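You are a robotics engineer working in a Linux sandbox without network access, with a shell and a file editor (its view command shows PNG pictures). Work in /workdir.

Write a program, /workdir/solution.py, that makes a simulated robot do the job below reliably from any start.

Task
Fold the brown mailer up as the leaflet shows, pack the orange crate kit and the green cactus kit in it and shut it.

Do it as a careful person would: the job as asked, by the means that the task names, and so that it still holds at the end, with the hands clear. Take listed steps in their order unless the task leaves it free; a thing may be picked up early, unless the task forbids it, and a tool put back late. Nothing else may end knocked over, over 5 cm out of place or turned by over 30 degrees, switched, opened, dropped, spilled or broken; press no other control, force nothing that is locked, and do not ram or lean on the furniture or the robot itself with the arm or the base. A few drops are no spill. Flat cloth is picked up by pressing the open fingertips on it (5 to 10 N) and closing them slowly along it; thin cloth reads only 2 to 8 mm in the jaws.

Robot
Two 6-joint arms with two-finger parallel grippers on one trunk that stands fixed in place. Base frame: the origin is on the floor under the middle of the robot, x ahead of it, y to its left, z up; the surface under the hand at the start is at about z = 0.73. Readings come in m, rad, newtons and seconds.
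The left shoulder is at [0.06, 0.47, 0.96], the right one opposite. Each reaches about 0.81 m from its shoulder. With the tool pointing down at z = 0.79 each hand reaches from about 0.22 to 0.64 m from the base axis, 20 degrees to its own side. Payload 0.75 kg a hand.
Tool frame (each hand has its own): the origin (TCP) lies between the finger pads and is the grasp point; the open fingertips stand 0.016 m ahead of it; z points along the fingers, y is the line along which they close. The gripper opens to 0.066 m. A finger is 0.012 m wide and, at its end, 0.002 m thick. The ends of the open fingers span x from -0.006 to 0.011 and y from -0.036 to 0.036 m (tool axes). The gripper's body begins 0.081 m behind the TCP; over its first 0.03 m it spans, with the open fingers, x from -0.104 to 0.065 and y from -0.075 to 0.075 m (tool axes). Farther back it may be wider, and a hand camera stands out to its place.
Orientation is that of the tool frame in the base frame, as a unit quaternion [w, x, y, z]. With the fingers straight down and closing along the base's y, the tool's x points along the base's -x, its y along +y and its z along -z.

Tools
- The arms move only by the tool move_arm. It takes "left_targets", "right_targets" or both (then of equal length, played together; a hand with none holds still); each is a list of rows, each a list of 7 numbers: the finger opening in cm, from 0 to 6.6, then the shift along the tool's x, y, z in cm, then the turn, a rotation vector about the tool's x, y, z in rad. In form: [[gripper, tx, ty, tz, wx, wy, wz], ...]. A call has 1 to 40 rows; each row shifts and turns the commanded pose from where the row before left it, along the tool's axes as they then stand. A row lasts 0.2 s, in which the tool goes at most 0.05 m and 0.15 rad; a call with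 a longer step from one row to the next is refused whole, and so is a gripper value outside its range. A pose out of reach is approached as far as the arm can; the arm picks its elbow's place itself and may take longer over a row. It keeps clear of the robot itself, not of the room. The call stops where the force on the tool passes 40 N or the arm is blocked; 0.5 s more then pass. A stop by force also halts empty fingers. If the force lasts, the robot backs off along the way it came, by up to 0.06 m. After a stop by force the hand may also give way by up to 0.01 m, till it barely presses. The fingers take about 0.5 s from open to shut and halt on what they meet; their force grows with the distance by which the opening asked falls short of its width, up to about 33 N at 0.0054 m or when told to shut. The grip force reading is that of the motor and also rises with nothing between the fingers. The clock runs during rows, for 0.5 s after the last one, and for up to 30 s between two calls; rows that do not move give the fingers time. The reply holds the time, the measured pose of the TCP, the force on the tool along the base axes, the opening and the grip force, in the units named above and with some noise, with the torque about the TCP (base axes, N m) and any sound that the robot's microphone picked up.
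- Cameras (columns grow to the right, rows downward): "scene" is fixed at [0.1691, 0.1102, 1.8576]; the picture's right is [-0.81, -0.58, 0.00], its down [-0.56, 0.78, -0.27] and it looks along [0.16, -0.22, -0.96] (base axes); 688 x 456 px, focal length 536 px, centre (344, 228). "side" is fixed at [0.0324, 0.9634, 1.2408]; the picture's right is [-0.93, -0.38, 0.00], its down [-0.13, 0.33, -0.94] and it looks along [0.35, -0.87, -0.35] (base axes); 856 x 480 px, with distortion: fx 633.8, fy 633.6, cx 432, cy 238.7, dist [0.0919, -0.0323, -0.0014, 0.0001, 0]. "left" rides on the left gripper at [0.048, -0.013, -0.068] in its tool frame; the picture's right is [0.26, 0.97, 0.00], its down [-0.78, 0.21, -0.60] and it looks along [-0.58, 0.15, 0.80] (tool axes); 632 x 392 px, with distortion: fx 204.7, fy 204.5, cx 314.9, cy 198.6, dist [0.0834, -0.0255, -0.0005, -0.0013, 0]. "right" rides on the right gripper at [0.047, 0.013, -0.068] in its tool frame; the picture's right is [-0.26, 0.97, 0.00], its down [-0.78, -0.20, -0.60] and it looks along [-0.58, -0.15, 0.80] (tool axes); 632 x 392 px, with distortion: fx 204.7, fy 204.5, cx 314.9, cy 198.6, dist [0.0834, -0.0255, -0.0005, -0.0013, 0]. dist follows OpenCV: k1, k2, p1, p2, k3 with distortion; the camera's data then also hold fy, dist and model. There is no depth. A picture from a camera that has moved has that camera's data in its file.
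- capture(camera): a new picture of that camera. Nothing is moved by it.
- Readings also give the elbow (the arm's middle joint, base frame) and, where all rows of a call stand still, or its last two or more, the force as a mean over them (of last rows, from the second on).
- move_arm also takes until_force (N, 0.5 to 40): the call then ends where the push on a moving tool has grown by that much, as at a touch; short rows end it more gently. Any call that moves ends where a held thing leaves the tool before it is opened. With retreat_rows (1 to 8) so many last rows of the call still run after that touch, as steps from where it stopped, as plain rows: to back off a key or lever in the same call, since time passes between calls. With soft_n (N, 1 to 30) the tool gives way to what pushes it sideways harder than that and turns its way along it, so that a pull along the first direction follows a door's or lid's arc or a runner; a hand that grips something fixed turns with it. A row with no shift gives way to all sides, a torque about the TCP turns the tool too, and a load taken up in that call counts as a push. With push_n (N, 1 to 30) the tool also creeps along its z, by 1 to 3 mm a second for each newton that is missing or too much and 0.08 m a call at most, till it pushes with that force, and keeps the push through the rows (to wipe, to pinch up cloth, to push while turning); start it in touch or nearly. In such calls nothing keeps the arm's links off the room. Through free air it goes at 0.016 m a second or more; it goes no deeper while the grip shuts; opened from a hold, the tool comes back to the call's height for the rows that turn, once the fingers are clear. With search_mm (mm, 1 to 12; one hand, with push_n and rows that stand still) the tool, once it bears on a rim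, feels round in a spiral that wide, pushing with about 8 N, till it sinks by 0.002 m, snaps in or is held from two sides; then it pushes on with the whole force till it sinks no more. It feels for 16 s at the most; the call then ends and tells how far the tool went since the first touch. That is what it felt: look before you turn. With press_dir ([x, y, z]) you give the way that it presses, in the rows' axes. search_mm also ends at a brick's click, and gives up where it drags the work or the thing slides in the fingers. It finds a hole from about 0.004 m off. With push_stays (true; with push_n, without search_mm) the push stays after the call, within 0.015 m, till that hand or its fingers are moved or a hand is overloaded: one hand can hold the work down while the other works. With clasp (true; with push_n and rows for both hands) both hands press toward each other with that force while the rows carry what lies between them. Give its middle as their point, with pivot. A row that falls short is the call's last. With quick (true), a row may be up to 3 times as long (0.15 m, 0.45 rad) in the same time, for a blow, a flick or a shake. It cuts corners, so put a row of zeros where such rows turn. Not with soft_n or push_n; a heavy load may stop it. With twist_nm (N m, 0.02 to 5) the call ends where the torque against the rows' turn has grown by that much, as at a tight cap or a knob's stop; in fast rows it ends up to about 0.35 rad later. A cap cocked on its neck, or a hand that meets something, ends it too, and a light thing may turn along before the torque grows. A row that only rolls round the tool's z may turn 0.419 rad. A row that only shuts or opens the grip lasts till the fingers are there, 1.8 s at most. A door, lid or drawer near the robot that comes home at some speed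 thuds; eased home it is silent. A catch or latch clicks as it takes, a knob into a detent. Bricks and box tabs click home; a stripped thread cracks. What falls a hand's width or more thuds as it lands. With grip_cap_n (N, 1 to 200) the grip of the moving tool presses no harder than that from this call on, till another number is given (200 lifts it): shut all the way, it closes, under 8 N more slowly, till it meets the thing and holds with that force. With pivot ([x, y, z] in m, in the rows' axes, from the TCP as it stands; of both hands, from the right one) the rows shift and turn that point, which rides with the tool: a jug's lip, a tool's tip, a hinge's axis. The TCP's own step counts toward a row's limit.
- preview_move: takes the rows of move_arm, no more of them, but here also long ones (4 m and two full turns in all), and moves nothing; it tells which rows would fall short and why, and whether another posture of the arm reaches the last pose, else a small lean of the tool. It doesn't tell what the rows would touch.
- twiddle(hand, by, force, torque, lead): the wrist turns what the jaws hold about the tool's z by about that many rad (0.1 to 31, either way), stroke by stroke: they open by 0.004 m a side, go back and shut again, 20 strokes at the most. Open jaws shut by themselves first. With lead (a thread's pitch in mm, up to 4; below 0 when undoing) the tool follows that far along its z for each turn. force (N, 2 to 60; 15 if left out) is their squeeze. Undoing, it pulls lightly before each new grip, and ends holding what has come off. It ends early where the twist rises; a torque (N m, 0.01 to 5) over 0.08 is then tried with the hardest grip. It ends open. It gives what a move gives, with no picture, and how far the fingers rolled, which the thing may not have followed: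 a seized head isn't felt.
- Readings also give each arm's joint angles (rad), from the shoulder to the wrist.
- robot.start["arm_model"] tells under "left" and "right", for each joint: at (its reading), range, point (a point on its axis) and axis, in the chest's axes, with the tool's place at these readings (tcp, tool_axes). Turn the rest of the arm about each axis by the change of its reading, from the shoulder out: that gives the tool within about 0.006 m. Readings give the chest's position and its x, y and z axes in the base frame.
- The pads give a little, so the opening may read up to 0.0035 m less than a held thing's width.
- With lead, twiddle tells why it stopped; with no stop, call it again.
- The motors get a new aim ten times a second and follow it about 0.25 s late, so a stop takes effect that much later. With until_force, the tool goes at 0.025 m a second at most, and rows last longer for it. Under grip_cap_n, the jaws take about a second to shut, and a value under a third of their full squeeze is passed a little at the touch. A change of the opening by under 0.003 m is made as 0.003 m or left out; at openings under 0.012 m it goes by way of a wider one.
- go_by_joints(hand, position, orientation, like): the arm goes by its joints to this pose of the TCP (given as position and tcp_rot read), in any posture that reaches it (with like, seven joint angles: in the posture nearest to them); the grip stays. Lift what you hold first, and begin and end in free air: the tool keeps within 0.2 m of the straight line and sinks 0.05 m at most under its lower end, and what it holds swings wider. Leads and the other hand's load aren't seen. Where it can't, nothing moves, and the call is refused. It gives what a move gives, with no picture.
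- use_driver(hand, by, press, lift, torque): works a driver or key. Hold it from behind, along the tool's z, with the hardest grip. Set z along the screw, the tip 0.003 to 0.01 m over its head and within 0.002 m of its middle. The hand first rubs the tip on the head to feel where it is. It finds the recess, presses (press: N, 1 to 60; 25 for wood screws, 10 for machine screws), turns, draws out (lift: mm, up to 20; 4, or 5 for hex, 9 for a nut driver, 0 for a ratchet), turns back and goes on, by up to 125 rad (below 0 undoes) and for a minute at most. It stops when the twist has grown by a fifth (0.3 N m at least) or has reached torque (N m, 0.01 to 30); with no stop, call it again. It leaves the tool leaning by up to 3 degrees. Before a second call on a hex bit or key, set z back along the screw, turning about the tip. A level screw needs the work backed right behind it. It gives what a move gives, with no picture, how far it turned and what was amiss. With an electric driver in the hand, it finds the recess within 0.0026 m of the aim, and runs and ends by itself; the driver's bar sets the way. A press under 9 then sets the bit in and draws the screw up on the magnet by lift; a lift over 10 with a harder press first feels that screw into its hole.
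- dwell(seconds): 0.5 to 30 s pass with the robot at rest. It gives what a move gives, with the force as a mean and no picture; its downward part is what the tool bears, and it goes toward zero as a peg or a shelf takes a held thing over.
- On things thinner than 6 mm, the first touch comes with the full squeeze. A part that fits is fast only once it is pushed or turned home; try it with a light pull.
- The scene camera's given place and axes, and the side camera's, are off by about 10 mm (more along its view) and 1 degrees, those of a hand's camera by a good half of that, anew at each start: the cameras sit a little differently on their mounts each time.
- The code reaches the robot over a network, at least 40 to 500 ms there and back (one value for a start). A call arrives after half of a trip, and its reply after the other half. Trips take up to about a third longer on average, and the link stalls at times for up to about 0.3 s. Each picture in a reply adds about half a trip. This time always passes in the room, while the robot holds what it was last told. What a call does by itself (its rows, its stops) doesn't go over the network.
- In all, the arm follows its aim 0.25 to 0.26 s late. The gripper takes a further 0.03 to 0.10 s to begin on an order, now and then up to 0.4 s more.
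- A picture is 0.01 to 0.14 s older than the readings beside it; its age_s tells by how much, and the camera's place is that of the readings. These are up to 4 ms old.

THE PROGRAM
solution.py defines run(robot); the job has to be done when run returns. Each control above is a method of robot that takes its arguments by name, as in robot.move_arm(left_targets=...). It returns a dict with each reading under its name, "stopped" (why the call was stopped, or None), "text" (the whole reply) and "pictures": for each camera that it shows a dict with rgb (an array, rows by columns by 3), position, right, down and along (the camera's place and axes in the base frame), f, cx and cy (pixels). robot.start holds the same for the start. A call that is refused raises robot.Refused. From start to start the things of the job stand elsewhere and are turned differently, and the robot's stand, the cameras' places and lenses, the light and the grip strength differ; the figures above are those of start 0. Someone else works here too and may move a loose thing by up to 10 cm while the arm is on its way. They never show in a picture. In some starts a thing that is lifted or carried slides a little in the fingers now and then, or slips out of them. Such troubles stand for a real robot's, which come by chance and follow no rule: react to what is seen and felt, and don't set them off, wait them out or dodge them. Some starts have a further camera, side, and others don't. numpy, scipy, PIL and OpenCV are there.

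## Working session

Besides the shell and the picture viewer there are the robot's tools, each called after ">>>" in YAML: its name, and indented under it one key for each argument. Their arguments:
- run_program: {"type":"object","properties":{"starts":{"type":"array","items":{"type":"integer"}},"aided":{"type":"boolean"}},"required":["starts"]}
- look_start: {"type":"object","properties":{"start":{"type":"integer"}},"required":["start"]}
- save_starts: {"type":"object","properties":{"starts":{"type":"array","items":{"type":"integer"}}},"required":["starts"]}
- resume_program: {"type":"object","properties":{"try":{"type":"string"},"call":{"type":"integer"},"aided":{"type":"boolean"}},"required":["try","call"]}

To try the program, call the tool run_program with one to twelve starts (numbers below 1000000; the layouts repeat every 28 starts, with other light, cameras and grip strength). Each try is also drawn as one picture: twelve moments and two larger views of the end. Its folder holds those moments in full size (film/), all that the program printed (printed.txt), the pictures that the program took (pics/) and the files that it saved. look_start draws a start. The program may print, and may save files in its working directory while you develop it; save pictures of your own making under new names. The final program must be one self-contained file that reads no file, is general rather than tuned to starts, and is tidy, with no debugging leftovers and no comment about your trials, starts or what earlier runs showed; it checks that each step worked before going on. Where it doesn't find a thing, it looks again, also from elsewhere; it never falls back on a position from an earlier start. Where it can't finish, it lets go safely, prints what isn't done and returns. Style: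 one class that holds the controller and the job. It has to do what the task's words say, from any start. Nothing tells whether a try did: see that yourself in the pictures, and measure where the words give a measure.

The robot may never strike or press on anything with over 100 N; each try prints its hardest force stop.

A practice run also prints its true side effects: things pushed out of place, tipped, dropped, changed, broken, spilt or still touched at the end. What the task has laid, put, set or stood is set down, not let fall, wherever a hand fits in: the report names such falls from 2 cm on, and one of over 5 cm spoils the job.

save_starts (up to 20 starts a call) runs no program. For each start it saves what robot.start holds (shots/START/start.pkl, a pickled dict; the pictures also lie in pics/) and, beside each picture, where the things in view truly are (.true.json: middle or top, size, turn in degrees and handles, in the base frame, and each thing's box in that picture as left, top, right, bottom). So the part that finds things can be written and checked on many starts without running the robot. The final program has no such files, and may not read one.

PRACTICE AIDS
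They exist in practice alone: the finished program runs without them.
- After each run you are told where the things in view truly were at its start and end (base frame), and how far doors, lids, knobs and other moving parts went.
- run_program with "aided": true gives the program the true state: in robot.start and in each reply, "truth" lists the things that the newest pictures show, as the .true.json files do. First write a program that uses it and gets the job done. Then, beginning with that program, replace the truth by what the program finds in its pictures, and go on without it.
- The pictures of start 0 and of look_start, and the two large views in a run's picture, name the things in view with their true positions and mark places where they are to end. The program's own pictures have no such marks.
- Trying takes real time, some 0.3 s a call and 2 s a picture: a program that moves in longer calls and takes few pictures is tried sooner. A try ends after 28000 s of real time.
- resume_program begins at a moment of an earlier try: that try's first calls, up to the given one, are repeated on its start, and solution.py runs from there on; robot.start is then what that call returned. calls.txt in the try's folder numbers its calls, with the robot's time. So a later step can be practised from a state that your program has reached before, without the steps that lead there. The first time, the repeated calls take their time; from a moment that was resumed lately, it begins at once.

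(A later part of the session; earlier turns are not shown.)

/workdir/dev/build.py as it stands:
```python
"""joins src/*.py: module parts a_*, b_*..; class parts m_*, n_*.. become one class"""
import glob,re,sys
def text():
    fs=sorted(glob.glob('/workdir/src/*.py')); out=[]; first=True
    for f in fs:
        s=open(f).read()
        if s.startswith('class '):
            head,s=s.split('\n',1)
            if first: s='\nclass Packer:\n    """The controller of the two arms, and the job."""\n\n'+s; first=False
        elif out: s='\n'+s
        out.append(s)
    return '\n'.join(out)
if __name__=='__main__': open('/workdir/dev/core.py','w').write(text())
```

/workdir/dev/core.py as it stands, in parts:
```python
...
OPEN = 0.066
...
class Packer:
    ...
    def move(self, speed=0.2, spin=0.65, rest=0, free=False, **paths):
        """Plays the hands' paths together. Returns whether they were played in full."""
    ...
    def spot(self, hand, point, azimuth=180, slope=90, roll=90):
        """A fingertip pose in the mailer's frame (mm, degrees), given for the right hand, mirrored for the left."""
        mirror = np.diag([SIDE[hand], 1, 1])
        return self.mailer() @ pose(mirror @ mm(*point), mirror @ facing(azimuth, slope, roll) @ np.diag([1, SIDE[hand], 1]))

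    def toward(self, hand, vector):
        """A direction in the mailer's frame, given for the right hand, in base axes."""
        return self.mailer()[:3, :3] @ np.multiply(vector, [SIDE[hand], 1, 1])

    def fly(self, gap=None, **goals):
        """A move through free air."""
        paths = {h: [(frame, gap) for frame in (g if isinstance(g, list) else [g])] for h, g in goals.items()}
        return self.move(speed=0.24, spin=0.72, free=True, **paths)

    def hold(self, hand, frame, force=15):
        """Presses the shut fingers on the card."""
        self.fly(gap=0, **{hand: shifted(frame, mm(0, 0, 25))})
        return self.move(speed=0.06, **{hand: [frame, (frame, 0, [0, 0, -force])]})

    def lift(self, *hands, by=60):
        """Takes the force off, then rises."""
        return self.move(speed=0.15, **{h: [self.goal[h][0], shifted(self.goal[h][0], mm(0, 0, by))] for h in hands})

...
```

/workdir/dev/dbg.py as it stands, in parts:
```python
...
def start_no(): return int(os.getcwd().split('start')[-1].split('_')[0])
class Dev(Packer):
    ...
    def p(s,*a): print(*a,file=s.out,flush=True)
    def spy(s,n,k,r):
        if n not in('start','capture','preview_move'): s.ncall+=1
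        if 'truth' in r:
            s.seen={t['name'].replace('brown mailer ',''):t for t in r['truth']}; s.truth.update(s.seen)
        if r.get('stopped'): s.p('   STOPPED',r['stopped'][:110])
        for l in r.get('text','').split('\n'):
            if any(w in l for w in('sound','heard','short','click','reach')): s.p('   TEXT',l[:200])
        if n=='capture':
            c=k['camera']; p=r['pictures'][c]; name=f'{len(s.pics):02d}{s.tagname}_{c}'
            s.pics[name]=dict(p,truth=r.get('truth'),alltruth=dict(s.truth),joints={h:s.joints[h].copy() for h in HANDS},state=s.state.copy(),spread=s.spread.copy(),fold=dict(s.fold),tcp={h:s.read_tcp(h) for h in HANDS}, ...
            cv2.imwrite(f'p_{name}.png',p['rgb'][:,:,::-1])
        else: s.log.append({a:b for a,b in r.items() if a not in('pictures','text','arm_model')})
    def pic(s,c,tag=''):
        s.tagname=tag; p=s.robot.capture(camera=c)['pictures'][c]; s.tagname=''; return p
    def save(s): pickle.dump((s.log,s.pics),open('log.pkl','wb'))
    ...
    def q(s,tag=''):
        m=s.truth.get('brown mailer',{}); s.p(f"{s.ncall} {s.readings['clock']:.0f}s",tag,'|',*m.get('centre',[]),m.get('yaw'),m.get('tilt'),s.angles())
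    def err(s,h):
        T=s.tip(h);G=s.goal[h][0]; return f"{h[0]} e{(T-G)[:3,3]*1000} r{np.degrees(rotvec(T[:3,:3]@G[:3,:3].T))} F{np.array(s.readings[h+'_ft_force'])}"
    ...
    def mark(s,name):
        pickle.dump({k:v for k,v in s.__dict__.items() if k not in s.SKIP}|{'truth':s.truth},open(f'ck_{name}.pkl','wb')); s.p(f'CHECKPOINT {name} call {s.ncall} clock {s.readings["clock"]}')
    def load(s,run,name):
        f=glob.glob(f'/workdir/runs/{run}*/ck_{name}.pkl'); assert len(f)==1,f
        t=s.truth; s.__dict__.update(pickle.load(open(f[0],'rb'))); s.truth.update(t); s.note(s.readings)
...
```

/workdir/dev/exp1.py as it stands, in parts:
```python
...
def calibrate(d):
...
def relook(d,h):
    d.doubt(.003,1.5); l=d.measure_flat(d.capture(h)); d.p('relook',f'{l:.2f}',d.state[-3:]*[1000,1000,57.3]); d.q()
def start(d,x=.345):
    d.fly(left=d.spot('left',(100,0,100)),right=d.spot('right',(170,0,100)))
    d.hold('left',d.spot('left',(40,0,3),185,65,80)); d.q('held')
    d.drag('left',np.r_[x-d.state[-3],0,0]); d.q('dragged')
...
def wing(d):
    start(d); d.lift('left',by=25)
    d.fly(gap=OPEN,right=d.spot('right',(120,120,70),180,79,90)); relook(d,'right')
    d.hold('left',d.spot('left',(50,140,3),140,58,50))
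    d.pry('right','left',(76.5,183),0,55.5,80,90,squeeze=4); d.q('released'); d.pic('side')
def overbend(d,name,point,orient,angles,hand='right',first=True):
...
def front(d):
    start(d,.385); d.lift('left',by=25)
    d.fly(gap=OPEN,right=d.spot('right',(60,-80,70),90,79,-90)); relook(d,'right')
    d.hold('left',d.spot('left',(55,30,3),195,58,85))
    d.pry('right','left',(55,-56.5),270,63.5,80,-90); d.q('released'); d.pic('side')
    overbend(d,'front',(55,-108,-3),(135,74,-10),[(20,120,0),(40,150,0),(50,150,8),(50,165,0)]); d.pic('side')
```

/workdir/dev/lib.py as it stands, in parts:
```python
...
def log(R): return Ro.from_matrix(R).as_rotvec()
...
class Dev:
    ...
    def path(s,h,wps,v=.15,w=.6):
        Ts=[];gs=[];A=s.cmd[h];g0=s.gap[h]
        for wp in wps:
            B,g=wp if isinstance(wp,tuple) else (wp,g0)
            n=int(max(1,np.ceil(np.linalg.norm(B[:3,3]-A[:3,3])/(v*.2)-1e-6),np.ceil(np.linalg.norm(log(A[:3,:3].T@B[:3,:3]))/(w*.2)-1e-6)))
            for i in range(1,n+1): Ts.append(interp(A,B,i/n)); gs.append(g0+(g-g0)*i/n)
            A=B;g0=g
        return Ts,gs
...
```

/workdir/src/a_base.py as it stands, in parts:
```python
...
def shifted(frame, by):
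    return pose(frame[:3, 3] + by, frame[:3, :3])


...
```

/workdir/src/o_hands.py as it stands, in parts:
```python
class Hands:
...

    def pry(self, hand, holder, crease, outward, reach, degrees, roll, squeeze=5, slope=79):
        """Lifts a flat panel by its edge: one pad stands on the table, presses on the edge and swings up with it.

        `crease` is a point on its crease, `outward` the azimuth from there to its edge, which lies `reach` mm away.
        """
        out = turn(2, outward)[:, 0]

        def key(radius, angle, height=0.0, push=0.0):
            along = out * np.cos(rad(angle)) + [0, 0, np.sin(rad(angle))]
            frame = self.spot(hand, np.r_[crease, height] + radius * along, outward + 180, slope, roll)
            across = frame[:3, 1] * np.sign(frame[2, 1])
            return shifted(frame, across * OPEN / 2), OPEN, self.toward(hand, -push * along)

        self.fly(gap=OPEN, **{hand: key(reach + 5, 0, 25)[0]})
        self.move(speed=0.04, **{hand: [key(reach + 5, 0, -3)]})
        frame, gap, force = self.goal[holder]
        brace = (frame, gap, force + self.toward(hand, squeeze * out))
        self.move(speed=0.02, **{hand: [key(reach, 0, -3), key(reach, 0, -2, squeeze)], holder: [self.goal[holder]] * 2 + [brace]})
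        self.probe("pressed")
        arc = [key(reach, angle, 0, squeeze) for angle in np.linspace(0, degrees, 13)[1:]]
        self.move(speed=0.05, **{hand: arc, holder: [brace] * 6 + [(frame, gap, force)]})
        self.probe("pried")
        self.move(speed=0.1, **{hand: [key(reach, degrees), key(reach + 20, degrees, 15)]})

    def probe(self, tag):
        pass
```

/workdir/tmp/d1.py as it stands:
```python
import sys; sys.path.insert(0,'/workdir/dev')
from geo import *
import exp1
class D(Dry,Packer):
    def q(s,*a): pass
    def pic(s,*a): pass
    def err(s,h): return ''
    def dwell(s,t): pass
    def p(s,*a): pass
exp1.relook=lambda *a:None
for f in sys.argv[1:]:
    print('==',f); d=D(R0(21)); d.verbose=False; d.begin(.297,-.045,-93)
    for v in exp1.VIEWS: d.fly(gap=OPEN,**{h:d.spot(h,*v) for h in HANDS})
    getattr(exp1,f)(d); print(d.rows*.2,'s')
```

View /workdir/tmp/a.png

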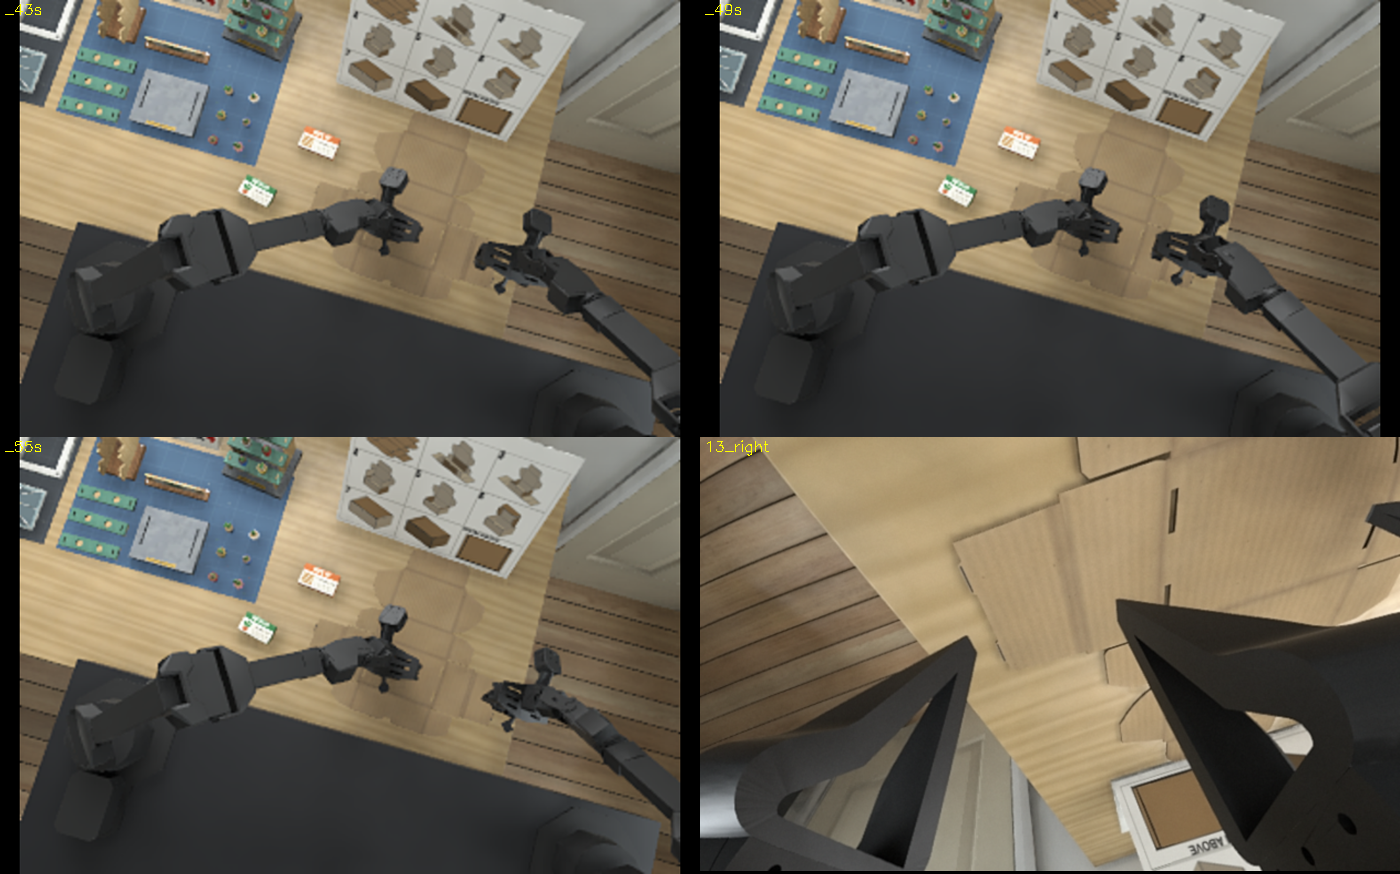

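```bash
cd /workdir && sed -i "s/if n not in('start','capture','preview_move'): s.ncall+=1/if n!='start': s.ncall+=1/" dev/dbg.py && cat > solution.py <<'EOF'
import sys; sys.path.insert(0,'/workdir/dev')
from dbg import *
import exp1
def run(robot):
    d=Dev(robot)
    try:
        d.load('012_start77','cal'); d.ncall=25; A(d)
    finally: d.save()
def A(d):
    exp1.start(d); d.lift('left',by=25)
    d.fly(gap=OPEN,right=d.spot('right',(190,-20,70),180,79,90)); exp1.relook(d,'right')
    d.hold('left',d.spot('left',(0,0,3),170,60,80),20); d.mark('held')
    hand='right'
    for slope,sq in((79,5),(79,10),(50,5),(35,5),(35,10)):
        def key(x,z,push=0,down=0):
            f=d.spot(hand,(x,0,z),180,slope,90); a=f[:3,1]*np.sign(f[2,1])
            return shifted(f,a*OPEN/2),OPEN,d.toward(hand,(-push,0,-down))
        d.p('== slope',slope,'squeeze',sq)
        d.fly(right=key(226,25)[0]); d.move(speed=.04,right=[key(226,-3)]); d.p(d.err(hand))
        d.move(speed=.02,right=[key(219.5,-3),key(219.5,-2,sq)]); d.p(d.err(hand)); d.pic('right',f'_{slope}_{sq}_a')
        for z in (1,3,5,8,12):
            d.move(speed=.02,right=[key(219.5-z*z/130,z,sq)]); d.q(f'z{z} '+d.err(hand))
            if z in(3,8): d.pic('right',f'_{slope}_{sq}_z{z}')
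        d.move(speed=.1,right=[key(219,12),key(230,20)]); d.q('rel')
EOF
```

```text
(no output)
```

>>> resume_program:
  try: "012_start77"
  call: 25
  aided: true

```text
start 77: the program ran to its end; ended at 90 s after 69 calls; force stops 1, the hardest at 40 N; side effects: none; picture: runs/013_start77/film.png
truly, at the start (base frame, m): brown mailer middle [0.297, -0.045, 0.731], turned -93.0 degrees; orange crate kit middle [0.491, 0.193, 0.738], turned -96.0 degrees; brown mailer inside top [0.301, -0.046, 0.733], turned -93.0 degrees; green cactus kit middle [0.346, 0.296, 0.739], turned -103.0 degrees; brown mailer front wall middle [0.209, -0.04, 0.731], turned to 0.0 degrees (shut 90.0, open 0.0); brown mailer back wall middle [0.385, -0.051, 0.731], turned to -0.0 degrees (shut 90.0, open 0.0); brown mailer left outer wall middle [0.304, 0.074, 0.731], turned to -0.0 degrees (shut 90.0, open 0.0); brown mailer right outer wall middle [0.29, -0.165, 0.731], turned to -0.0 degrees (shut 90.0, open 0.0); brown mailer left front ear middle [0.217, 0.07, 0.731], turned to -0.0 degrees (shut 90.0, open 0.0); brown mailer right front ear middle [0.204, -0.15, 0.731], turned to -0.0 degrees (shut 90.0, open 0.0); brown mailer left inner wall middle [0.308, 0.143, 0.731], turned to 0.0 degrees (shut 90.0, open 0.0); brown mailer left back ear middle [0.39, 0.059, 0.731], turned to 0.0 degrees (shut 90.0, open 0.0); brown mailer right back ear middle [0.377, -0.16, 0.731], turned to 0.0 degrees (shut 90.0, open 0.0); brown mailer left wall top middle [0.306, 0.109, 0.731], turned to 0.0 degrees (shut 90.0, open 0.0); brown mailer right wall top middle [0.288, -0.2, 0.731], turned to 0.0 degrees (shut 90.0, open 0.0); brown mailer lid middle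 [0.471, -0.056, 0.731], turned to -0.0 degrees (shut 90.0, open 0.0)
truly, at the end (base frame, m): brown mailer middle [0.341, -0.039, 0.732], turned -96.0 degrees; orange crate kit middle [0.491, 0.193, 0.738], turned -96.0 degrees; brown mailer inside top [0.345, -0.04, 0.733], turned -96.0 degrees; green cactus kit middle [0.346, 0.296, 0.739], turned -103.0 degrees; brown mailer right inner wall middle [0.322, -0.227, 0.732], turned to 0.5 degrees (shut 90.0, open 0.0); brown mailer back wall middle [0.429, -0.048, 0.731], turned to -0.0 degrees (shut 90.0, open 0.0); brown mailer front wall middle [0.254, -0.03, 0.732], turned to 0.3 degrees (shut 90.0, open 0.0); brown mailer right wall top middle [0.325, -0.193, 0.732], turned to 0.3 degrees (shut 90.0, open 0.0); brown mailer left outer wall middle [0.353, 0.08, 0.732], turned to 0.1 degrees (shut 90.0, open 0.0); brown mailer right outer wall middle [0.329, -0.159, 0.732], turned to 0.0 degrees (shut 90.0, open 0.0); brown mailer left back ear middle [0.438, 0.061, 0.732], turned to 0.2 degrees (shut 90.0, open 0.0); brown mailer right back ear middle [0.416, -0.157, 0.732], turned to 0.5 degrees (shut 90.0, open 0.0); brown mailer left front ear middle [0.266, 0.079, 0.732], turned to 0.0 degrees (shut 90.0, open 0.0); brown mailer right front ear middle [0.244, -0.14, 0.732], turned to 0.3 degrees (shut 90.0, open 0.0); brown mailer left wall top middle [0.357, 0.115, 0.732], turned to 0.1 degrees (shut 90.0, open 0.0); brown mailer lid middle [0.515, -0.057, 0.732], turned to 0.0 degrees (shut 90.0, open 0.0)
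truly, parts that move: brown mailer front wall turns from 90 (shut) to 0 (open) degrees: 0 at the start, 0 to 0.3 on the way, 0.3 at the end; brown mailer back wall turns from 90 (shut) to 0 (open) degrees: -0 at the start, -0 to -0 on the way, -0 at the end; brown mailer left outer wall turns from 90 (shut) to 0 (open) degrees: -0 at the start, -0 to 0.4 on the way, 0.1 at the end; brown mailer right outer wall turns from 90 (shut) to 0 (open) degrees: -0 at the start, -0 to 6.8 on the way, 0 at the end; brown mailer left front ear turns from 90 (shut) to 0 (open) degrees: -0 at the start, -0 to -0 on the way, 0 at the end; brown mailer right front ear turns from 90 (shut) to 0 (open) degrees: -0 at the start, -0 to 0.3 on the way, 0.3 at the end; brown mailer left inner wall turns from 90 (shut) to 0 (open) degrees: 0 at the start, 0 to 0 on the way, 0 at the end; brown mailer left back ear turns from 90 (shut) to 0 (open) degrees: 0 at the start, 0 to 0.2 on the way, 0.2 at the end
```

```bash
cd /workdir && cat runs/013*/log.txt | cut -c1-170; python3 dev/tile.py - '*_a_right,*_z3_right,*_z8_right' 5 300 190,120,310,210
```

```text
28 30s held | 0.297 -0.046 0.731 -93.0 0 
29 32s dragged | 0.341 -0.046 0.731 -95.0 0 
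relook 0.48 [337.4 -49.2 -94.9]
32 34s  | 0.341 -0.047 0.731 -95.0 0 
CHECKPOINT held call 34 clock 37.7
== slope 79 squeeze 5
r e[0.1 2.7 3.1] r[ 0.8  0.5 -0.3] F[-8.5 -5.2 15.6]
r e[0.1 1.3 2.8] r[ 0.4 -0.1  0. ] F[ -1.4 -12.7   0.3]
39 42s z1 r e[-0.2  1.5  0.2] r[ 0.3 -0.1  0.5] F[  0.  -10.9  -5.8] | 0.341 -0.047 0.731 -94.0 0 
40 43s z3 r e[-0.2  1.6 -0.6] r[0.3 0.  0.7] F[ 2.  -8.9 -6.9] | 0.341 -0.047 0.731 -94.0 0 row=1
42 44s z5 r e[-0.3  1.6 -1. ] r[ 0.5 -0.1  0.5] F[ 8.  -5.2 -6.1] | 0.341 -0.047 0.731 -94.0 0 row=1
43 45s z8 r e[-0.7  1.3 -0.4] r[0.5 0.  0.7] F[ 1.2 -9.6 -5.9] | 0.341 -0.047 0.731 -95.0 0 riw=2 row=2 rwt=2
45 47s z12 r e[-0.2  1.6 -0.8] r[0.5 0.2 0.1] F[ 1.  -9.9 -5.7] | 0.341 -0.047 0.731 -95.0 0 riw=5 rwt=5
46 48s rel | 0.341 -0.047 0.731 -95.0 0 riw=1 row=1 rwt=1
== slope 79 squeeze 10
r e[-2.1  1.6  2.8] r[ 0.5  0.5 -0.2] F[-8.6 -7.7 21.7]
r e[-2.3  3.4  2.8] r[ 0.3 -0.1  0.8] F[ -2.2 -17.3  -0.4]
51 53s z1 r e[-2.2  3.3  0.7] r[ 0.2 -0.1  0.6] F[ -1.5 -15.8  -6. ] | 0.341 -0.046 0.731 -95.0 0 riw=1 row=1 rwt=1
52 54s z3 r e[-2.1  3.3  0.8] r[0.2 0.1 0.8] F[  0.1 -13.2  -7. ] | 0.341 -0.046 0.731 -95.0 0 riw=1 row=2 rwt=1
54 55s z5 r e[-2.1  3.3 -1.2] r[0.3 0.  0.6] F[ 6.6 -8.7 -5.3] | 0.341 -0.046 0.731 -95.0 0 riw=1 row=2 rwt=1
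55 56s z8 r e[-2.2  3.2 -1.9] r[ 0.4 -0.1  0.7] F[  4.4 -10.2  -8.1] | 0.341 -0.046 0.731 -95.0 0 riw=1 row=2 rwt=2
57 57s z12 r e[-1.8  3.7  0. ] r[ 0.5 -0.1  0.2] F[  0.2 -12.9  -5. ] | 0.341 -0.046 0.731 -95.0 0 riw=7 rwt=6
58 58s rel | 0.341 -0.046 0.731 -95.0 0 riw=1 rwt=1
== slope 50 squeeze 5
r e[1.1 2.7 3.8] r[ 1.   0.1 -0.5] F[-7.2 -6.9 18.5]
r e[0.4 3.2 3.7] r[ 0.8 -0.  -0.2] F[  0.2 -11.7  -6.9]
63 64s z1 r e[0.1 3.2 1.8] r[ 0.8 -0.3 -0.1] F[ 3.7 -7.1 -7.2] | 0.341 -0.046 0.731 -95.0 0 riw=1
64 65s z3 r e[0.1 3.2 3.1] r[ 0.9 -0.3  0.2] F[ 0.5 -7.1 -6.3] | 0.341 -0.046 0.731 -95.0 0 riw=1 row=1 rwt=1
66 66s z5 r e[-0.3  3.3  2.1] r[ 0.9 -0.1  0.1] F[-1.4 -6.8 -6. ] | 0.341 -0.046 0.731 -95.0 0 riw=2 row=1 rwt=2
67 67s z8 r e[0.3 3.1 1.7] r[ 0.9  0.1 -0.2] F[-0.1 -8.  -6.3] | 0.341 -0.046 0.731 -95.0 0 riw=3 row=1 rwt=3
69 68s z12 r e[0.4 3.  2.2] r[ 0.9  0.3 -0.2] F[ 3.4 -7.2 -6.2] | 0.341 -0.046 0.731 -95.0 0 riw=5 row=1 rwt=5
70 69s rel | 0.341 -0.046 0.731 -95.0 0 riw=1 rwt=1
== slope 35 squeeze 5
r e[1.4 2.7 4.4] r[ 1.2  0.4 -0.5] F[-6.1 -3.  12.1]
r e[-6.  14.5  5.6] r[ 1.7 -0.2  1.6] F[-1.9 -1.3 -4.2]
75 74s z1 r e[-4.8 13.7  6.1] r[ 1.7 -0.2  1.6] F[ 3.1  1.3 -8.2] | 0.341 -0.046 0.731 -95.0 0 riw=2 row=4 rwt=2
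76 75s z3 r e[-5.4 13.2  5.9] r[ 1.7 -0.2  1.5] F[ 3.8  0.5 -8. ] | 0.341 -0.046 0.731 -95.0 0 riw=2 row=5 rwt=2
78 76s z5 r e[-5.5 13.1  6.2] r[ 1.7 -0.2  1.7] F[ 3.5  1.5 -8.4] | 0.341 -0.046 0.731 -95.0 0 riw=2 row=5 rwt=2
79 77s z8 r e[-5.2 12.7  5.2] r[ 1.7 -0.   1.5] F[ 3.   0.9 -9.2] | 0.341 -0.046 0.731 -95.0 0 riw=2 row=6 rwt=3
81 78s z12 r e[-6.  11.6  5.1] r[ 1.5 -0.2  1.3] F[ 4.1  0.  -7.3] | 0.341 -0.046 0.731 -95.0 0 riw=3 row=7 rwt=3
82 80s rel | 0.341 -0.046 0.731 -95.0 0 riw=1 rwt=1
== slope 35 squeeze 10
r e[1.1 1.9 4.5] r[ 1.2  0.1 -0.6] F[-5.1 -3.2 13. ]
   STOPPED stopped in row 4 (left hand): the force on the tool passed its limit at 40 N (the readings are from after the 
r e[0. 0. 0.] r[0. 0. 0.] F[0.4 1.2 0.7]
87 85s z1 r e[-6.  11.6  5.6] r[ 1.6 -0.6  1.9] F[ 3.3 -0.2 -7.6] | 0.341 -0.039 0.732 -96.0 0 
88 86s z3 r e[-7.4 12.5  5.8] r[ 1.4 -0.2  2.2] F[ 1.6 -1.  -7.5] | 0.341 -0.039 0.732 -96.0 0 
90 87s z5 r e[-6.8 12.4  6.2] r[ 1.4 -0.1  2.2] F[ 3.8 -0.8 -8.6] | 0.341 -0.039 0.732 -96.0 0 
91 88s z8 r e[-6.8 12.   5.7] r[ 1.4 -0.2  2.1] F[ 4.2 -0.4 -7.9] | 0.341 -0.039 0.732 -96.0 0 
93 89s z12 r e[-6.9 12.7  6.4] r[ 1.4 -0.2  2.1] F[ 3.4 -1.  -7.6] | 0.341 -0.039 0.732 -96.0 0 
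94 90s rel | 0.341 -0.039 0.732 -96.0 0 
```

View /workdir/tmp/a.png

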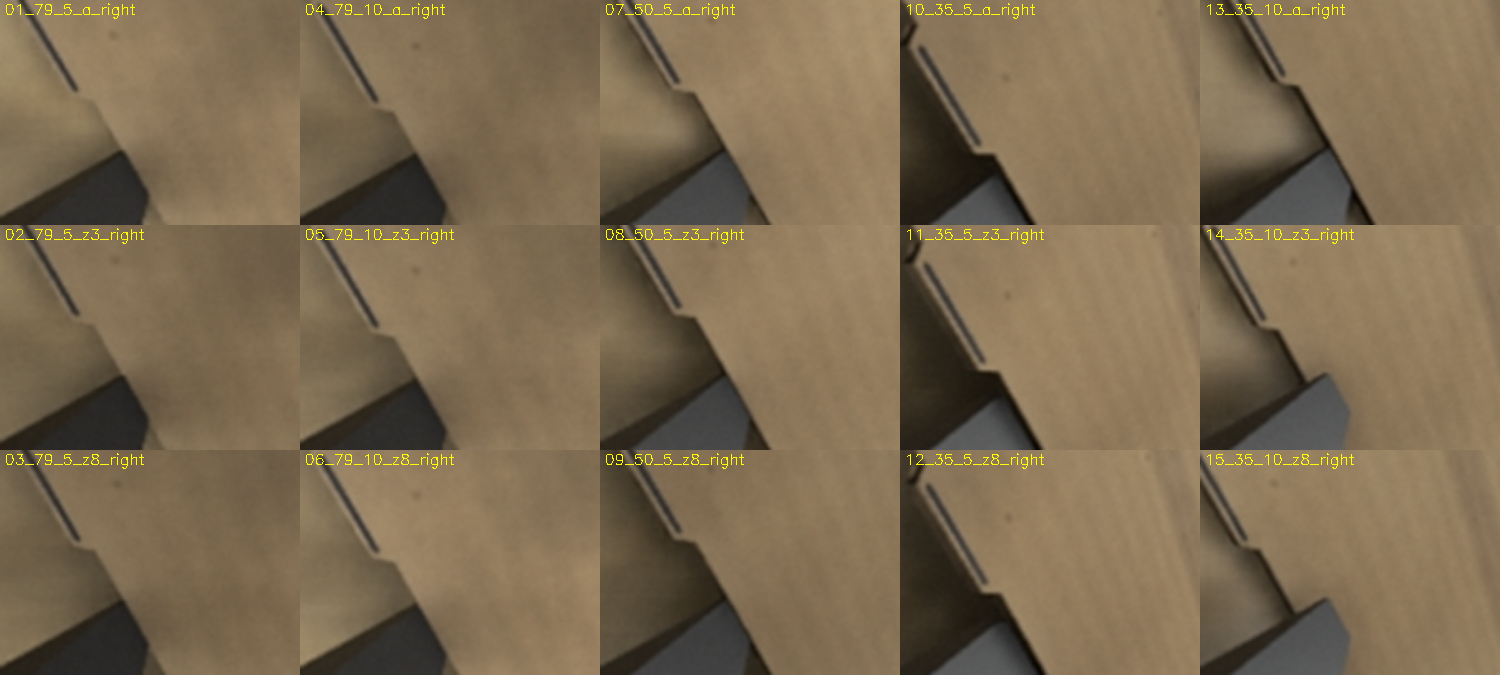

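```bash
cd /workdir && cat > solution.py <<'EOF'
import sys; sys.path.insert(0,'/workdir/dev')
from dbg import *
import exp1
def run(robot):
    d=Dev(robot)
    try:
        d.load('013_start77','held'); d.ncall=34; A(d)
    finally: d.save()
def A(d):
    hand='right'
    f,g,F=d.goal['left']; d.move(left=(f,g,F*.75))
    for slope,sq,speed,zs in((79,4,.05,(12,)),(79,4,.02,(12,)),(79,4,.01,(8,14,20,26,32,38,44))):
        def key(x,z,push=0,down=0):
            f=d.spot(hand,(x,0,z),180,slope,90); a=f[:3,1]*np.sign(f[2,1])
            return shifted(f,a*OPEN/2),OPEN,d.toward(hand,(-push,0,-down))
        d.p('== slope',slope,'squeeze',sq,speed)
        d.fly(right=key(226,25)[0]); d.move(speed=.04,right=[key(226,-3)]); d.p(d.err(hand))
        d.move(speed=.02,right=[key(219.5,-3),key(219.5,-2,sq)]); d.p(d.err(hand))
        for z in zs:
            a=np.arcsin(z/65)
            d.move(speed=speed,right=[key(154.5+65*np.cos(a),z,sq*np.cos(a),sq*np.sin(a))]); d.q(f'z{z} '+d.err(hand))
            d.pic('right',f'_{slope}_{speed}_z{z}')
        d.move(speed=.1,right=[key(154.5+65*np.cos(a),z),key(230,z+8)]); d.q('rel')
        if len(zs)==1:
            d.move(speed=.1,right=[key(205,z+8),key(205,1)]); d.move(speed=.1,right=[key(205,15)]); d.q('flattened')
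EOF
```

```text
(no output)
```

>>> resume_program:
  try: "013_start77"
  call: 34
  aided: true

```text
start 77: the program ran to its end; ended at 73 s after 35 calls; force stops 0; side effects: mailer is still touched; picture: runs/014_start77/film.png
truly, at the start (base frame, m): brown mailer middle [0.297, -0.045, 0.731], turned -93.0 degrees; orange crate kit middle [0.491, 0.193, 0.738], turned -96.0 degrees; brown mailer inside top [0.301, -0.046, 0.733], turned -93.0 degrees; green cactus kit middle [0.346, 0.296, 0.739], turned -103.0 degrees; brown mailer front wall middle [0.209, -0.04, 0.731], turned to 0.0 degrees (shut 90.0, open 0.0); brown mailer back wall middle [0.385, -0.051, 0.731], turned to -0.0 degrees (shut 90.0, open 0.0); brown mailer left outer wall middle [0.304, 0.074, 0.731], turned to -0.0 degrees (shut 90.0, open 0.0); brown mailer right outer wall middle [0.29, -0.165, 0.731], turned to -0.0 degrees (shut 90.0, open 0.0); brown mailer left front ear middle [0.217, 0.07, 0.731], turned to -0.0 degrees (shut 90.0, open 0.0); brown mailer right front ear middle [0.204, -0.15, 0.731], turned to -0.0 degrees (shut 90.0, open 0.0); brown mailer left inner wall middle [0.308, 0.143, 0.731], turned to 0.0 degrees (shut 90.0, open 0.0); brown mailer left back ear middle [0.39, 0.059, 0.731], turned to 0.0 degrees (shut 90.0, open 0.0); brown mailer right back ear middle [0.377, -0.16, 0.731], turned to 0.0 degrees (shut 90.0, open 0.0); brown mailer left wall top middle [0.306, 0.109, 0.731], turned to 0.0 degrees (shut 90.0, open 0.0); brown mailer right wall top middle [0.288, -0.2, 0.731], turned to 0.0 degrees (shut 90.0, open 0.0); brown mailer lid middle [0.471, -0.056, 0.731], turned to -0.0 degrees (shut 90.0, open 0.0)
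truly, at the end (base frame, m): brown mailer middle [0.341, -0.044, 0.731], turned -95.0 degrees; orange crate kit middle [0.491, 0.193, 0.738], turned -96.0 degrees; brown mailer inside top [0.345, -0.045, 0.733], turned -95.0 degrees; green cactus kit middle [0.346, 0.296, 0.739], turned -103.0 degrees; brown mailer right inner wall middle [0.326, -0.233, 0.733], turned to 1.1 degrees (shut 90.0, open 0.0); brown mailer back wall middle [0.429, -0.051, 0.731], turned to 0.0 degrees (shut 90.0, open 0.0); brown mailer right wall top middle [0.329, -0.199, 0.732], turned to 1.0 degrees (shut 90.0, open 0.0); brown mailer front wall middle [0.253, -0.037, 0.732], turned to 0.3 degrees (shut 90.0, open 0.0); brown mailer right outer wall middle [0.331, -0.164, 0.732], turned to 0.2 degrees (shut 90.0, open 0.0); brown mailer left outer wall middle [0.35, 0.075, 0.732], turned to 0.3 degrees (shut 90.0, open 0.0); brown mailer left back ear middle [0.436, 0.058, 0.732], turned to 0.3 degrees (shut 90.0, open 0.0); brown mailer left front ear middle [0.263, 0.072, 0.732], turned to 0.0 degrees (shut 90.0, open 0.0); brown mailer right back ear middle [0.418, -0.161, 0.732], turned to 0.4 degrees (shut 90.0, open 0.0); brown mailer left wall top middle [0.353, 0.11, 0.732], turned to 0.1 degrees (shut 90.0, open 0.0); brown mailer right front ear middle [0.246, -0.147, 0.732], turned to 0.4 degrees (shut 90.0, open 0.0); brown mailer lid middle [0.515, -0.058, 0.732], turned to 0.0 degrees (shut 90.0, open 0.0)
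truly, parts that move: brown mailer front wall turns from 90 (shut) to 0 (open) degrees: 0 at the start, 0 to 0.3 on the way, 0.3 at the end; brown mailer back wall turns from 90 (shut) to 0 (open) degrees: -0 at the start, -0 to -0 on the way, 0 at the end; brown mailer left outer wall turns from 90 (shut) to 0 (open) degrees: -0 at the start, -0 to 0.4 on the way, 0.3 at the end; brown mailer right outer wall turns from 90 (shut) to 0 (open) degrees: -0 at the start, -0 to 2.2 on the way, 0.2 at the end; brown mailer left front ear turns from 90 (shut) to 0 (open) degrees: -0 at the start, -0 to -0 on the way, 0 at the end; brown mailer right front ear turns from 90 (shut) to 0 (open) degrees: -0 at the start, -0 to 0.4 on the way, 0.4 at the end; brown mailer left inner wall turns from 90 (shut) to 0 (open) degrees: 0 at the start, 0 to 0 on the way, 0 at the end; brown mailer left back ear turns from 90 (shut) to 0 (open) degrees: 0 at the start, 0 to 0.3 on the way, 0.3 at the end
```

```bash
cd /workdir && cat runs/014*/log.txt | cut -c1-170; python3 dev/tile.py - '*_right' 5 300 190,120,310,210
```

```text
== slope 79 squeeze 4 0.05
r e[-2.9  1.8  2.8] r[ 0.6  0.6 -0.4] F[-3.3 -1.6 19.8]
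r e[-1.3  2.4  3.4] r[ 0.7  0.1 -0.1] F[ -2.8 -12.6   4.2]
39 43s z12 r e[-1.2  2.7 -1.1] r[0.4 0.3 0.4] F[ 1.8 -5.4 -6.2] | 0.341 -0.046 0.731 -94.0 0 riw=4 row=1 rwt=4
41 45s rel | 0.341 -0.046 0.731 -94.0 0 riw=1 rwt=1
43 47s flattened | 0.341 -0.046 0.731 -94.0 0 
== slope 79 squeeze 4 0.02
r e[0.2 0.5 2.9] r[ 0.8  0.5 -0.7] F[-6.3 -6.5 19.4]
r e[0.5 3.9 3.7] r[ 0.7 -0.1  0.5] F[ -1.2 -10.1   1.5]
47 52s z12 r e[-5.4 10.3  3.7] r[1.2 0.1 1.1] F[ 1.5  0.8 -5.4] | 0.341 -0.045 0.731 -95.0 0 row=1
49 53s rel | 0.341 -0.045 0.731 -95.0 0 row=1
51 55s flattened | 0.341 -0.045 0.731 -95.0 0 
== slope 79 squeeze 4 0.01
r e[-1.8  2.1  3.3] r[ 0.8  0.5 -0.3] F[-5.3 -4.4 16.6]
r e[-0.6  4.5  3.9] r[ 0.6 -0.2  0.5] F[-5.5 -9.7  0.4]
55 61s z8 r e[-1.   4.2  1.1] r[0.8 0.2 0. ] F[ 1.5 -3.7 -7.2] | 0.341 -0.044 0.731 -95.0 0 riw=1 row=2 rwt=1
57 62s z14 r e[-2.2  8.7  3. ] r[ 1.1 -0.1  0.3] F[-0.3 -1.3 -5.2] | 0.341 -0.044 0.731 -95.0 0 riw=1 rwt=1
59 64s z20 r e[-3.1  9.7  4.2] r[ 1.1 -0.3  0.7] F[-0.7 -1.3 -4.9] | 0.341 -0.044 0.731 -95.0 0 riw=1 rwt=1
61 66s z26 r e[-3.  10.7  3.1] r[ 1.1 -0.3  0.7] F[-0.5 -0.8 -5.8] | 0.341 -0.044 0.731 -95.0 0 riw=1 rwt=1
63 68s z32 r e[-3.8 10.7  3.6] r[ 0.9 -0.2  1. ] F[ 0.7 -1.  -6.2] | 0.341 -0.044 0.731 -95.0 0 riw=1 rwt=1
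65 70s z38 r e[-2.8  9.1  2.9] r[1.  0.  0.8] F[-0.3 -1.3 -5.4] | 0.341 -0.044 0.731 -95.0 0 riw=1 rwt=1
67 71s z44 r e[-2.7  8.   1.4] r[ 1.1 -0.1  0.8] F[-0.4 -0.9 -5.4] | 0.341 -0.044 0.731 -95.0 0 riw=1 rwt=1
69 73s rel | 0.341 -0.044 0.731 -95.0 0 riw=1 rwt=1
```

View /workdir/tmp/a.png

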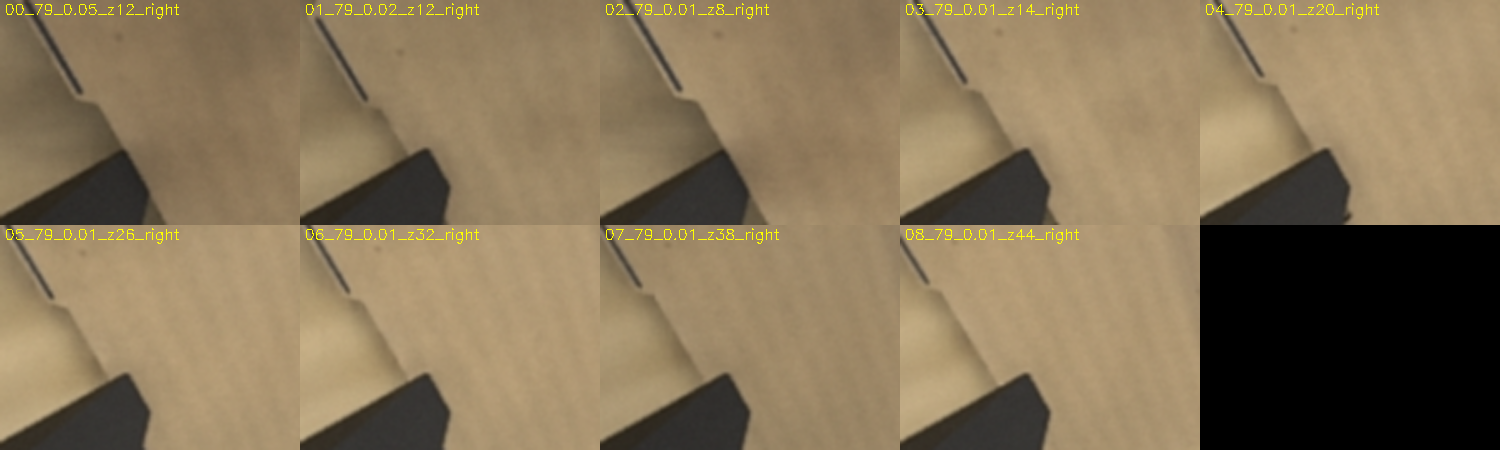

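```bash
cd /workdir && sed -n 49,59p dev/lib.py | cut -c1-220; python3 - <<'EOF'
import pickle,numpy as np
np.set_printoptions(precision=1,suppress=True,linewidth=190)
L=pickle.load(open('/workdir/runs/007_start6/log.pkl','rb')); L=L[0] if isinstance(L,tuple) else L
print(L[3].keys())
for r in L[4:]:
    t={x['name']:x for x in r.get('truth',[])}; a=t.get('brown mailer right outer wall',{}).get('now')
    print(a,np.array(r['right_ft_force']),r['right_moment'],np.array(r['right_position'])*1000,(np.array(r['right_position'])-r['cmd']['right'][:3,3])*1000 if 'cmd' in r else '')
L,P=pickle.load(open(__import__('glob').glob('/workdir/runs/013*/log.pkl')[0],'rb'))
for r in L[::3]: print(r['left_ft_force'],np.array(r['left_position'])*1000)
EOF
```

```text
    def p(s,*a): print(*a,file=s.out,flush=True)
    def meas(s,h): return pose(s.last[h+'_position'],Rq(s.last[h+'_tcp_rot']))
    def note(s,r,tag):
        if 'left_position' in r: s.last=r
        for t in r.get('truth',[]): s.truth[t['name'].replace('brown mailer ','')]=t
        s.seen={t['name'].replace('brown mailer ',''):t for t in r.get('truth',[])}
        s.log.append(dict(tag=tag,cmd={h:s.cmd[h].copy() for h in SH},gap=dict(s.gap),**{k:v for k,v in r.items() if k not in('pictures','text')}))
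        if r.get('stopped'): s.p('   STOPPED',r['stopped'])
        for l in r.get('text','').split('\n'):
            if any(w in l for w in('sound','heard','short','click')): s.p('   TEXT',l)
    def save(s): pickle.dump((s.log,s.pics),open('log.pkl','wb'))
dict_keys(['tag', 'cmd', 'gap', 'stopped', 'clock', 'left_position', 'left_tcp_rot', 'left_ft_force', 'left_moment', 'left_finger_gap', 'left_grasp_force', 'left_joint angles', 'left_elbow', 'right_position', 'right_tcp_rot', 'right_ft_force', 'right_moment', 'right_finger_gap', 'right_grasp_force', 'right_joint angles', 'right_elbow', "left joints allow a turn about the tool's z of", 'chest position', 'chest axes', 'truth'])
62.7 [-3.3 -2.1  5. ] [0.05, 0.1, 0.07] [ 344.4 -202.8  789.3] [0.3 6.5 6.3]
62.7 [-3.3 -2.4  4.1] [0.03, 0.13, 0.08] [ 344.5 -202.7  789.2] [0.4 6.6 6.2]
84.5 [-1.  -3.4 -3.1] [0.07, -0.09, 0.21] [ 325.6 -113.7  778.9] [-1.7  0.4 -1.4]
71.1 [ 4.5  3.8 -7.3] [-0.14, 0.05, -0.19] [ 337.1 -171.3  781.3] [-1.8  8.4 -1.7]
92.2 [-1.5 -3.3 -2. ] [0.08, -0.04, 0.19] [ 325.2 -108.1  780.6] [-0.8 -1.4 -1.7]
71.1 [ 5.5  3.1 -7.1] [-0.12, 0.05, -0.15] [ 338.1 -175.4  781. ] [-0.8  4.3 -2. ]
103.4 [-2.2 -4.1 -0.8] [0.09, -0.08, 0.2] [325.1 -99.1 782.9] [ 0.4 -0.1 -0.1]Traceback (most recent call last):
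  File "<stdin>", line 7, in <module>
KeyError: 'right_ft_force'
```

```bash
cd /workdir && python3 - <<'EOF'
import pickle,numpy as np
np.set_printoptions(precision=1,suppress=True,linewidth=190)
L=pickle.load(open('/workdir/runs/007_start6/log.pkl','rb')); L=L[0] if isinstance(L,tuple) else L
for r in L[10:]:
    if 'right_ft_force' not in r: continue
    t={x['name']:x for x in r.get('truth',[])}; a=t.get('brown mailer right outer wall',{}).get('now')
    print(a,np.array(r['right_ft_force']),r['right_moment'],np.array(r['right_position'])*1000,(np.array(r['right_position'])-r['cmd']['right'][:3,3])*1000 if 'cmd' in r else '')
L,P=pickle.load(open(__import__('glob').glob('/workdir/runs/013*/log.pkl')[0],'rb'))
for r in L[6::4]: print(r['left_ft_force'],np.array(r['left_position'])*1000)
EOF
```

```text
103.4 [-2.2 -4.1 -0.8] [0.09, -0.08, 0.2] [325.1 -99.1 782.9] [ 0.4 -0.1 -0.1]
71.1 [ 4.6  2.5 -7.1] [-0.13, 0.02, -0.18] [ 337.5 -174.2  781.5] [-1.4  5.5 -1.5]
111.9 [-2.3 -4.2  0.5] [0.09, -0.05, 0.19] [324.2 -91.7 783.4] [ 0.9 -0.4  1.1]
71.1 [ 4.3  2.5 -8. ] [-0.14, 0.01, -0.17] [ 337.7 -174.4  782.2] [-1.2  5.3 -0.8]
122.8 [ 0.1 -1.4 -6.4] [0.11, 0.03, 0.06] [320.8 -85.3 778.6] [-0.9 -3.1 -4. ]
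71.1 [ 5.   3.  -8.8] [-0.17, 0.02, -0.17] [ 335.5 -174.9  781. ] [-3.4  4.8 -2. ]
133.4 [-0.1 -1.3 -5.1] [0.06, 0.0, 0.06] [318.9 -75.9 777.3] [-1.2 -2.6 -3.9]
73.1 [ 4.6  3.1 -7.5] [-0.13, 0.01, -0.18] [ 340.  -172.2  782.8] [ 1.1  7.5 -0.2]
139.5 [-3.7 -8.1  2.1] [-0.01, 0.13, 0.09] [319.  -64.7 778.6] [ 1.1 -4.1  2.3]
77.6 [ 5.2  3.4 -6.8] [-0.15, 0.02, -0.21] [ 339.7 -173.   783.9] [0.8 6.7 0.9]
142.0 [-10.8 -20.3  16. ] [-0.01, 0.13, 0.1] [316.8 -56.2 778.1] [ 0.8 -6.5  9.8]
81.3 [ 5.   3.7 -8.3] [-0.14, 0.02, -0.16] [ 339.1 -174.2  784.2] [0.2 5.5 1.2]
141.0 [3.  4.8 5.5] [-0.23, 0.04, 0.01] [314.2 -51.  779. ] [-0.3 -9.9 21.4]
82.8 [ 4.4  3.4 -7.6] [-0.11, 0.04, -0.17] [ 335.4 -173.4  776.7] [-3.5  6.3 -6.3]
82.7 [ 2.9  1.6 -5.1] [-0.07, 0.03, -0.13] [ 335.2 -174.1  778. ] [-3.7  5.6 -5. ]
82.7 [ 0.8  1.1 -3.4] [-0.04, 0.04, -0.08] [ 335.8 -174.3  779.2] [-3.1  5.4 -3.8]
[4.4, -4.6, -4.9] [350.    1.7 759.8]
[0.4, 0.1, 20.9] [338.5 -40.9 743.1]
[-0.9, 4.5, 24.1] [338.3 -40.3 743.4]
[-1.4, 3.8, 24.3] [338.3 -40.3 743.4]
[-1.0, 3.7, 25.7] [338.6 -39.3 743.1]
[-0.4, 5.4, 25.5] [338.6 -39.2 743.2]
[-2.2, 4.5, 27.1] [338.7 -39.  743.1]
[-0.5, 5.4, 25.2] [338.7 -39.  743.1]
[-0.7, 5.5, 26.7] [338.7 -39.1 743.1]
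[-0.9, 4.3, 25.6] [338.7 -39.2 743.2]
[-0.8, 3.4, 24.6] [338.8 -39.2 743.1]
[-2.1, 2.1, 0.8] [338.9 -40.  745.4]
```

```bash
cd /workdir && python3 - <<'EOF'
s=open('src/o_hands.py').read()
s=s.replace("squeeze=5, slope=79","squeeze=10, slope=79").replace("self.toward(hand, squeeze * out)","self.toward(hand, 0.7 * squeeze * out)")
s=s.replace('''        self.move(speed=0.05, **{hand: arc, holder: [brace] * 6 + [(frame, gap, force)]})
        self.probe("pried")
''','''        for part in (arc[:3], arc[3:6], arc[6:9], arc[9:]):
            self.move(speed=0.04, **{hand: part, holder: [(frame, gap, force - 0.7 * part[-1][2] * [1, 1, 0])]})
            self.probe("pried")
''').replace("key(reach + 20, degrees, 15)]})","key(reach + 20, degrees, 15)], holder: [(frame, gap, force)]})")
open('src/o_hands.py','w').write(s)
s=open('dev/exp1.py').read()
s=s.replace(",squeeze=4","").replace("(0,0,3),170,60,80","(0,0,3),180,70,90").replace("(135,74,-10)","(150,72,20)").replace("start(d,.385)","start(d,.395)")
s=s.replace("(55,30,3),195,58,85","(35,35,3),195,60,85").replace("(55,-56.5),270","(35,-56.5),270").replace("(60,-80,70)","(40,-80,70)").replace("(50,140,3),140,58,50","(40,165,3),140,52,50")
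open('dev/exp1.py','w').write(s)
EOF
python3 dev/build.py; python3 tmp/d1.py wingdata side front; cat > solution.py <<'EOF'
import sys; sys.path.insert(0,'/workdir/dev')
from dbg import *
import exp1
def run(robot):
    d=Dev(robot)
    try:
        exp1.calibrate(d); d.mark('cal')
        [exp1.eargap,exp1.wingdata,exp1.side,exp1.front][start_no()//28](d)
    finally: d.save()
EOF
```

```text
== wingdata
61.400000000000006 s
== side
43.0 s
== front
12 front:54>fly:559 r 11 HANDS 18 
58.6 s
```

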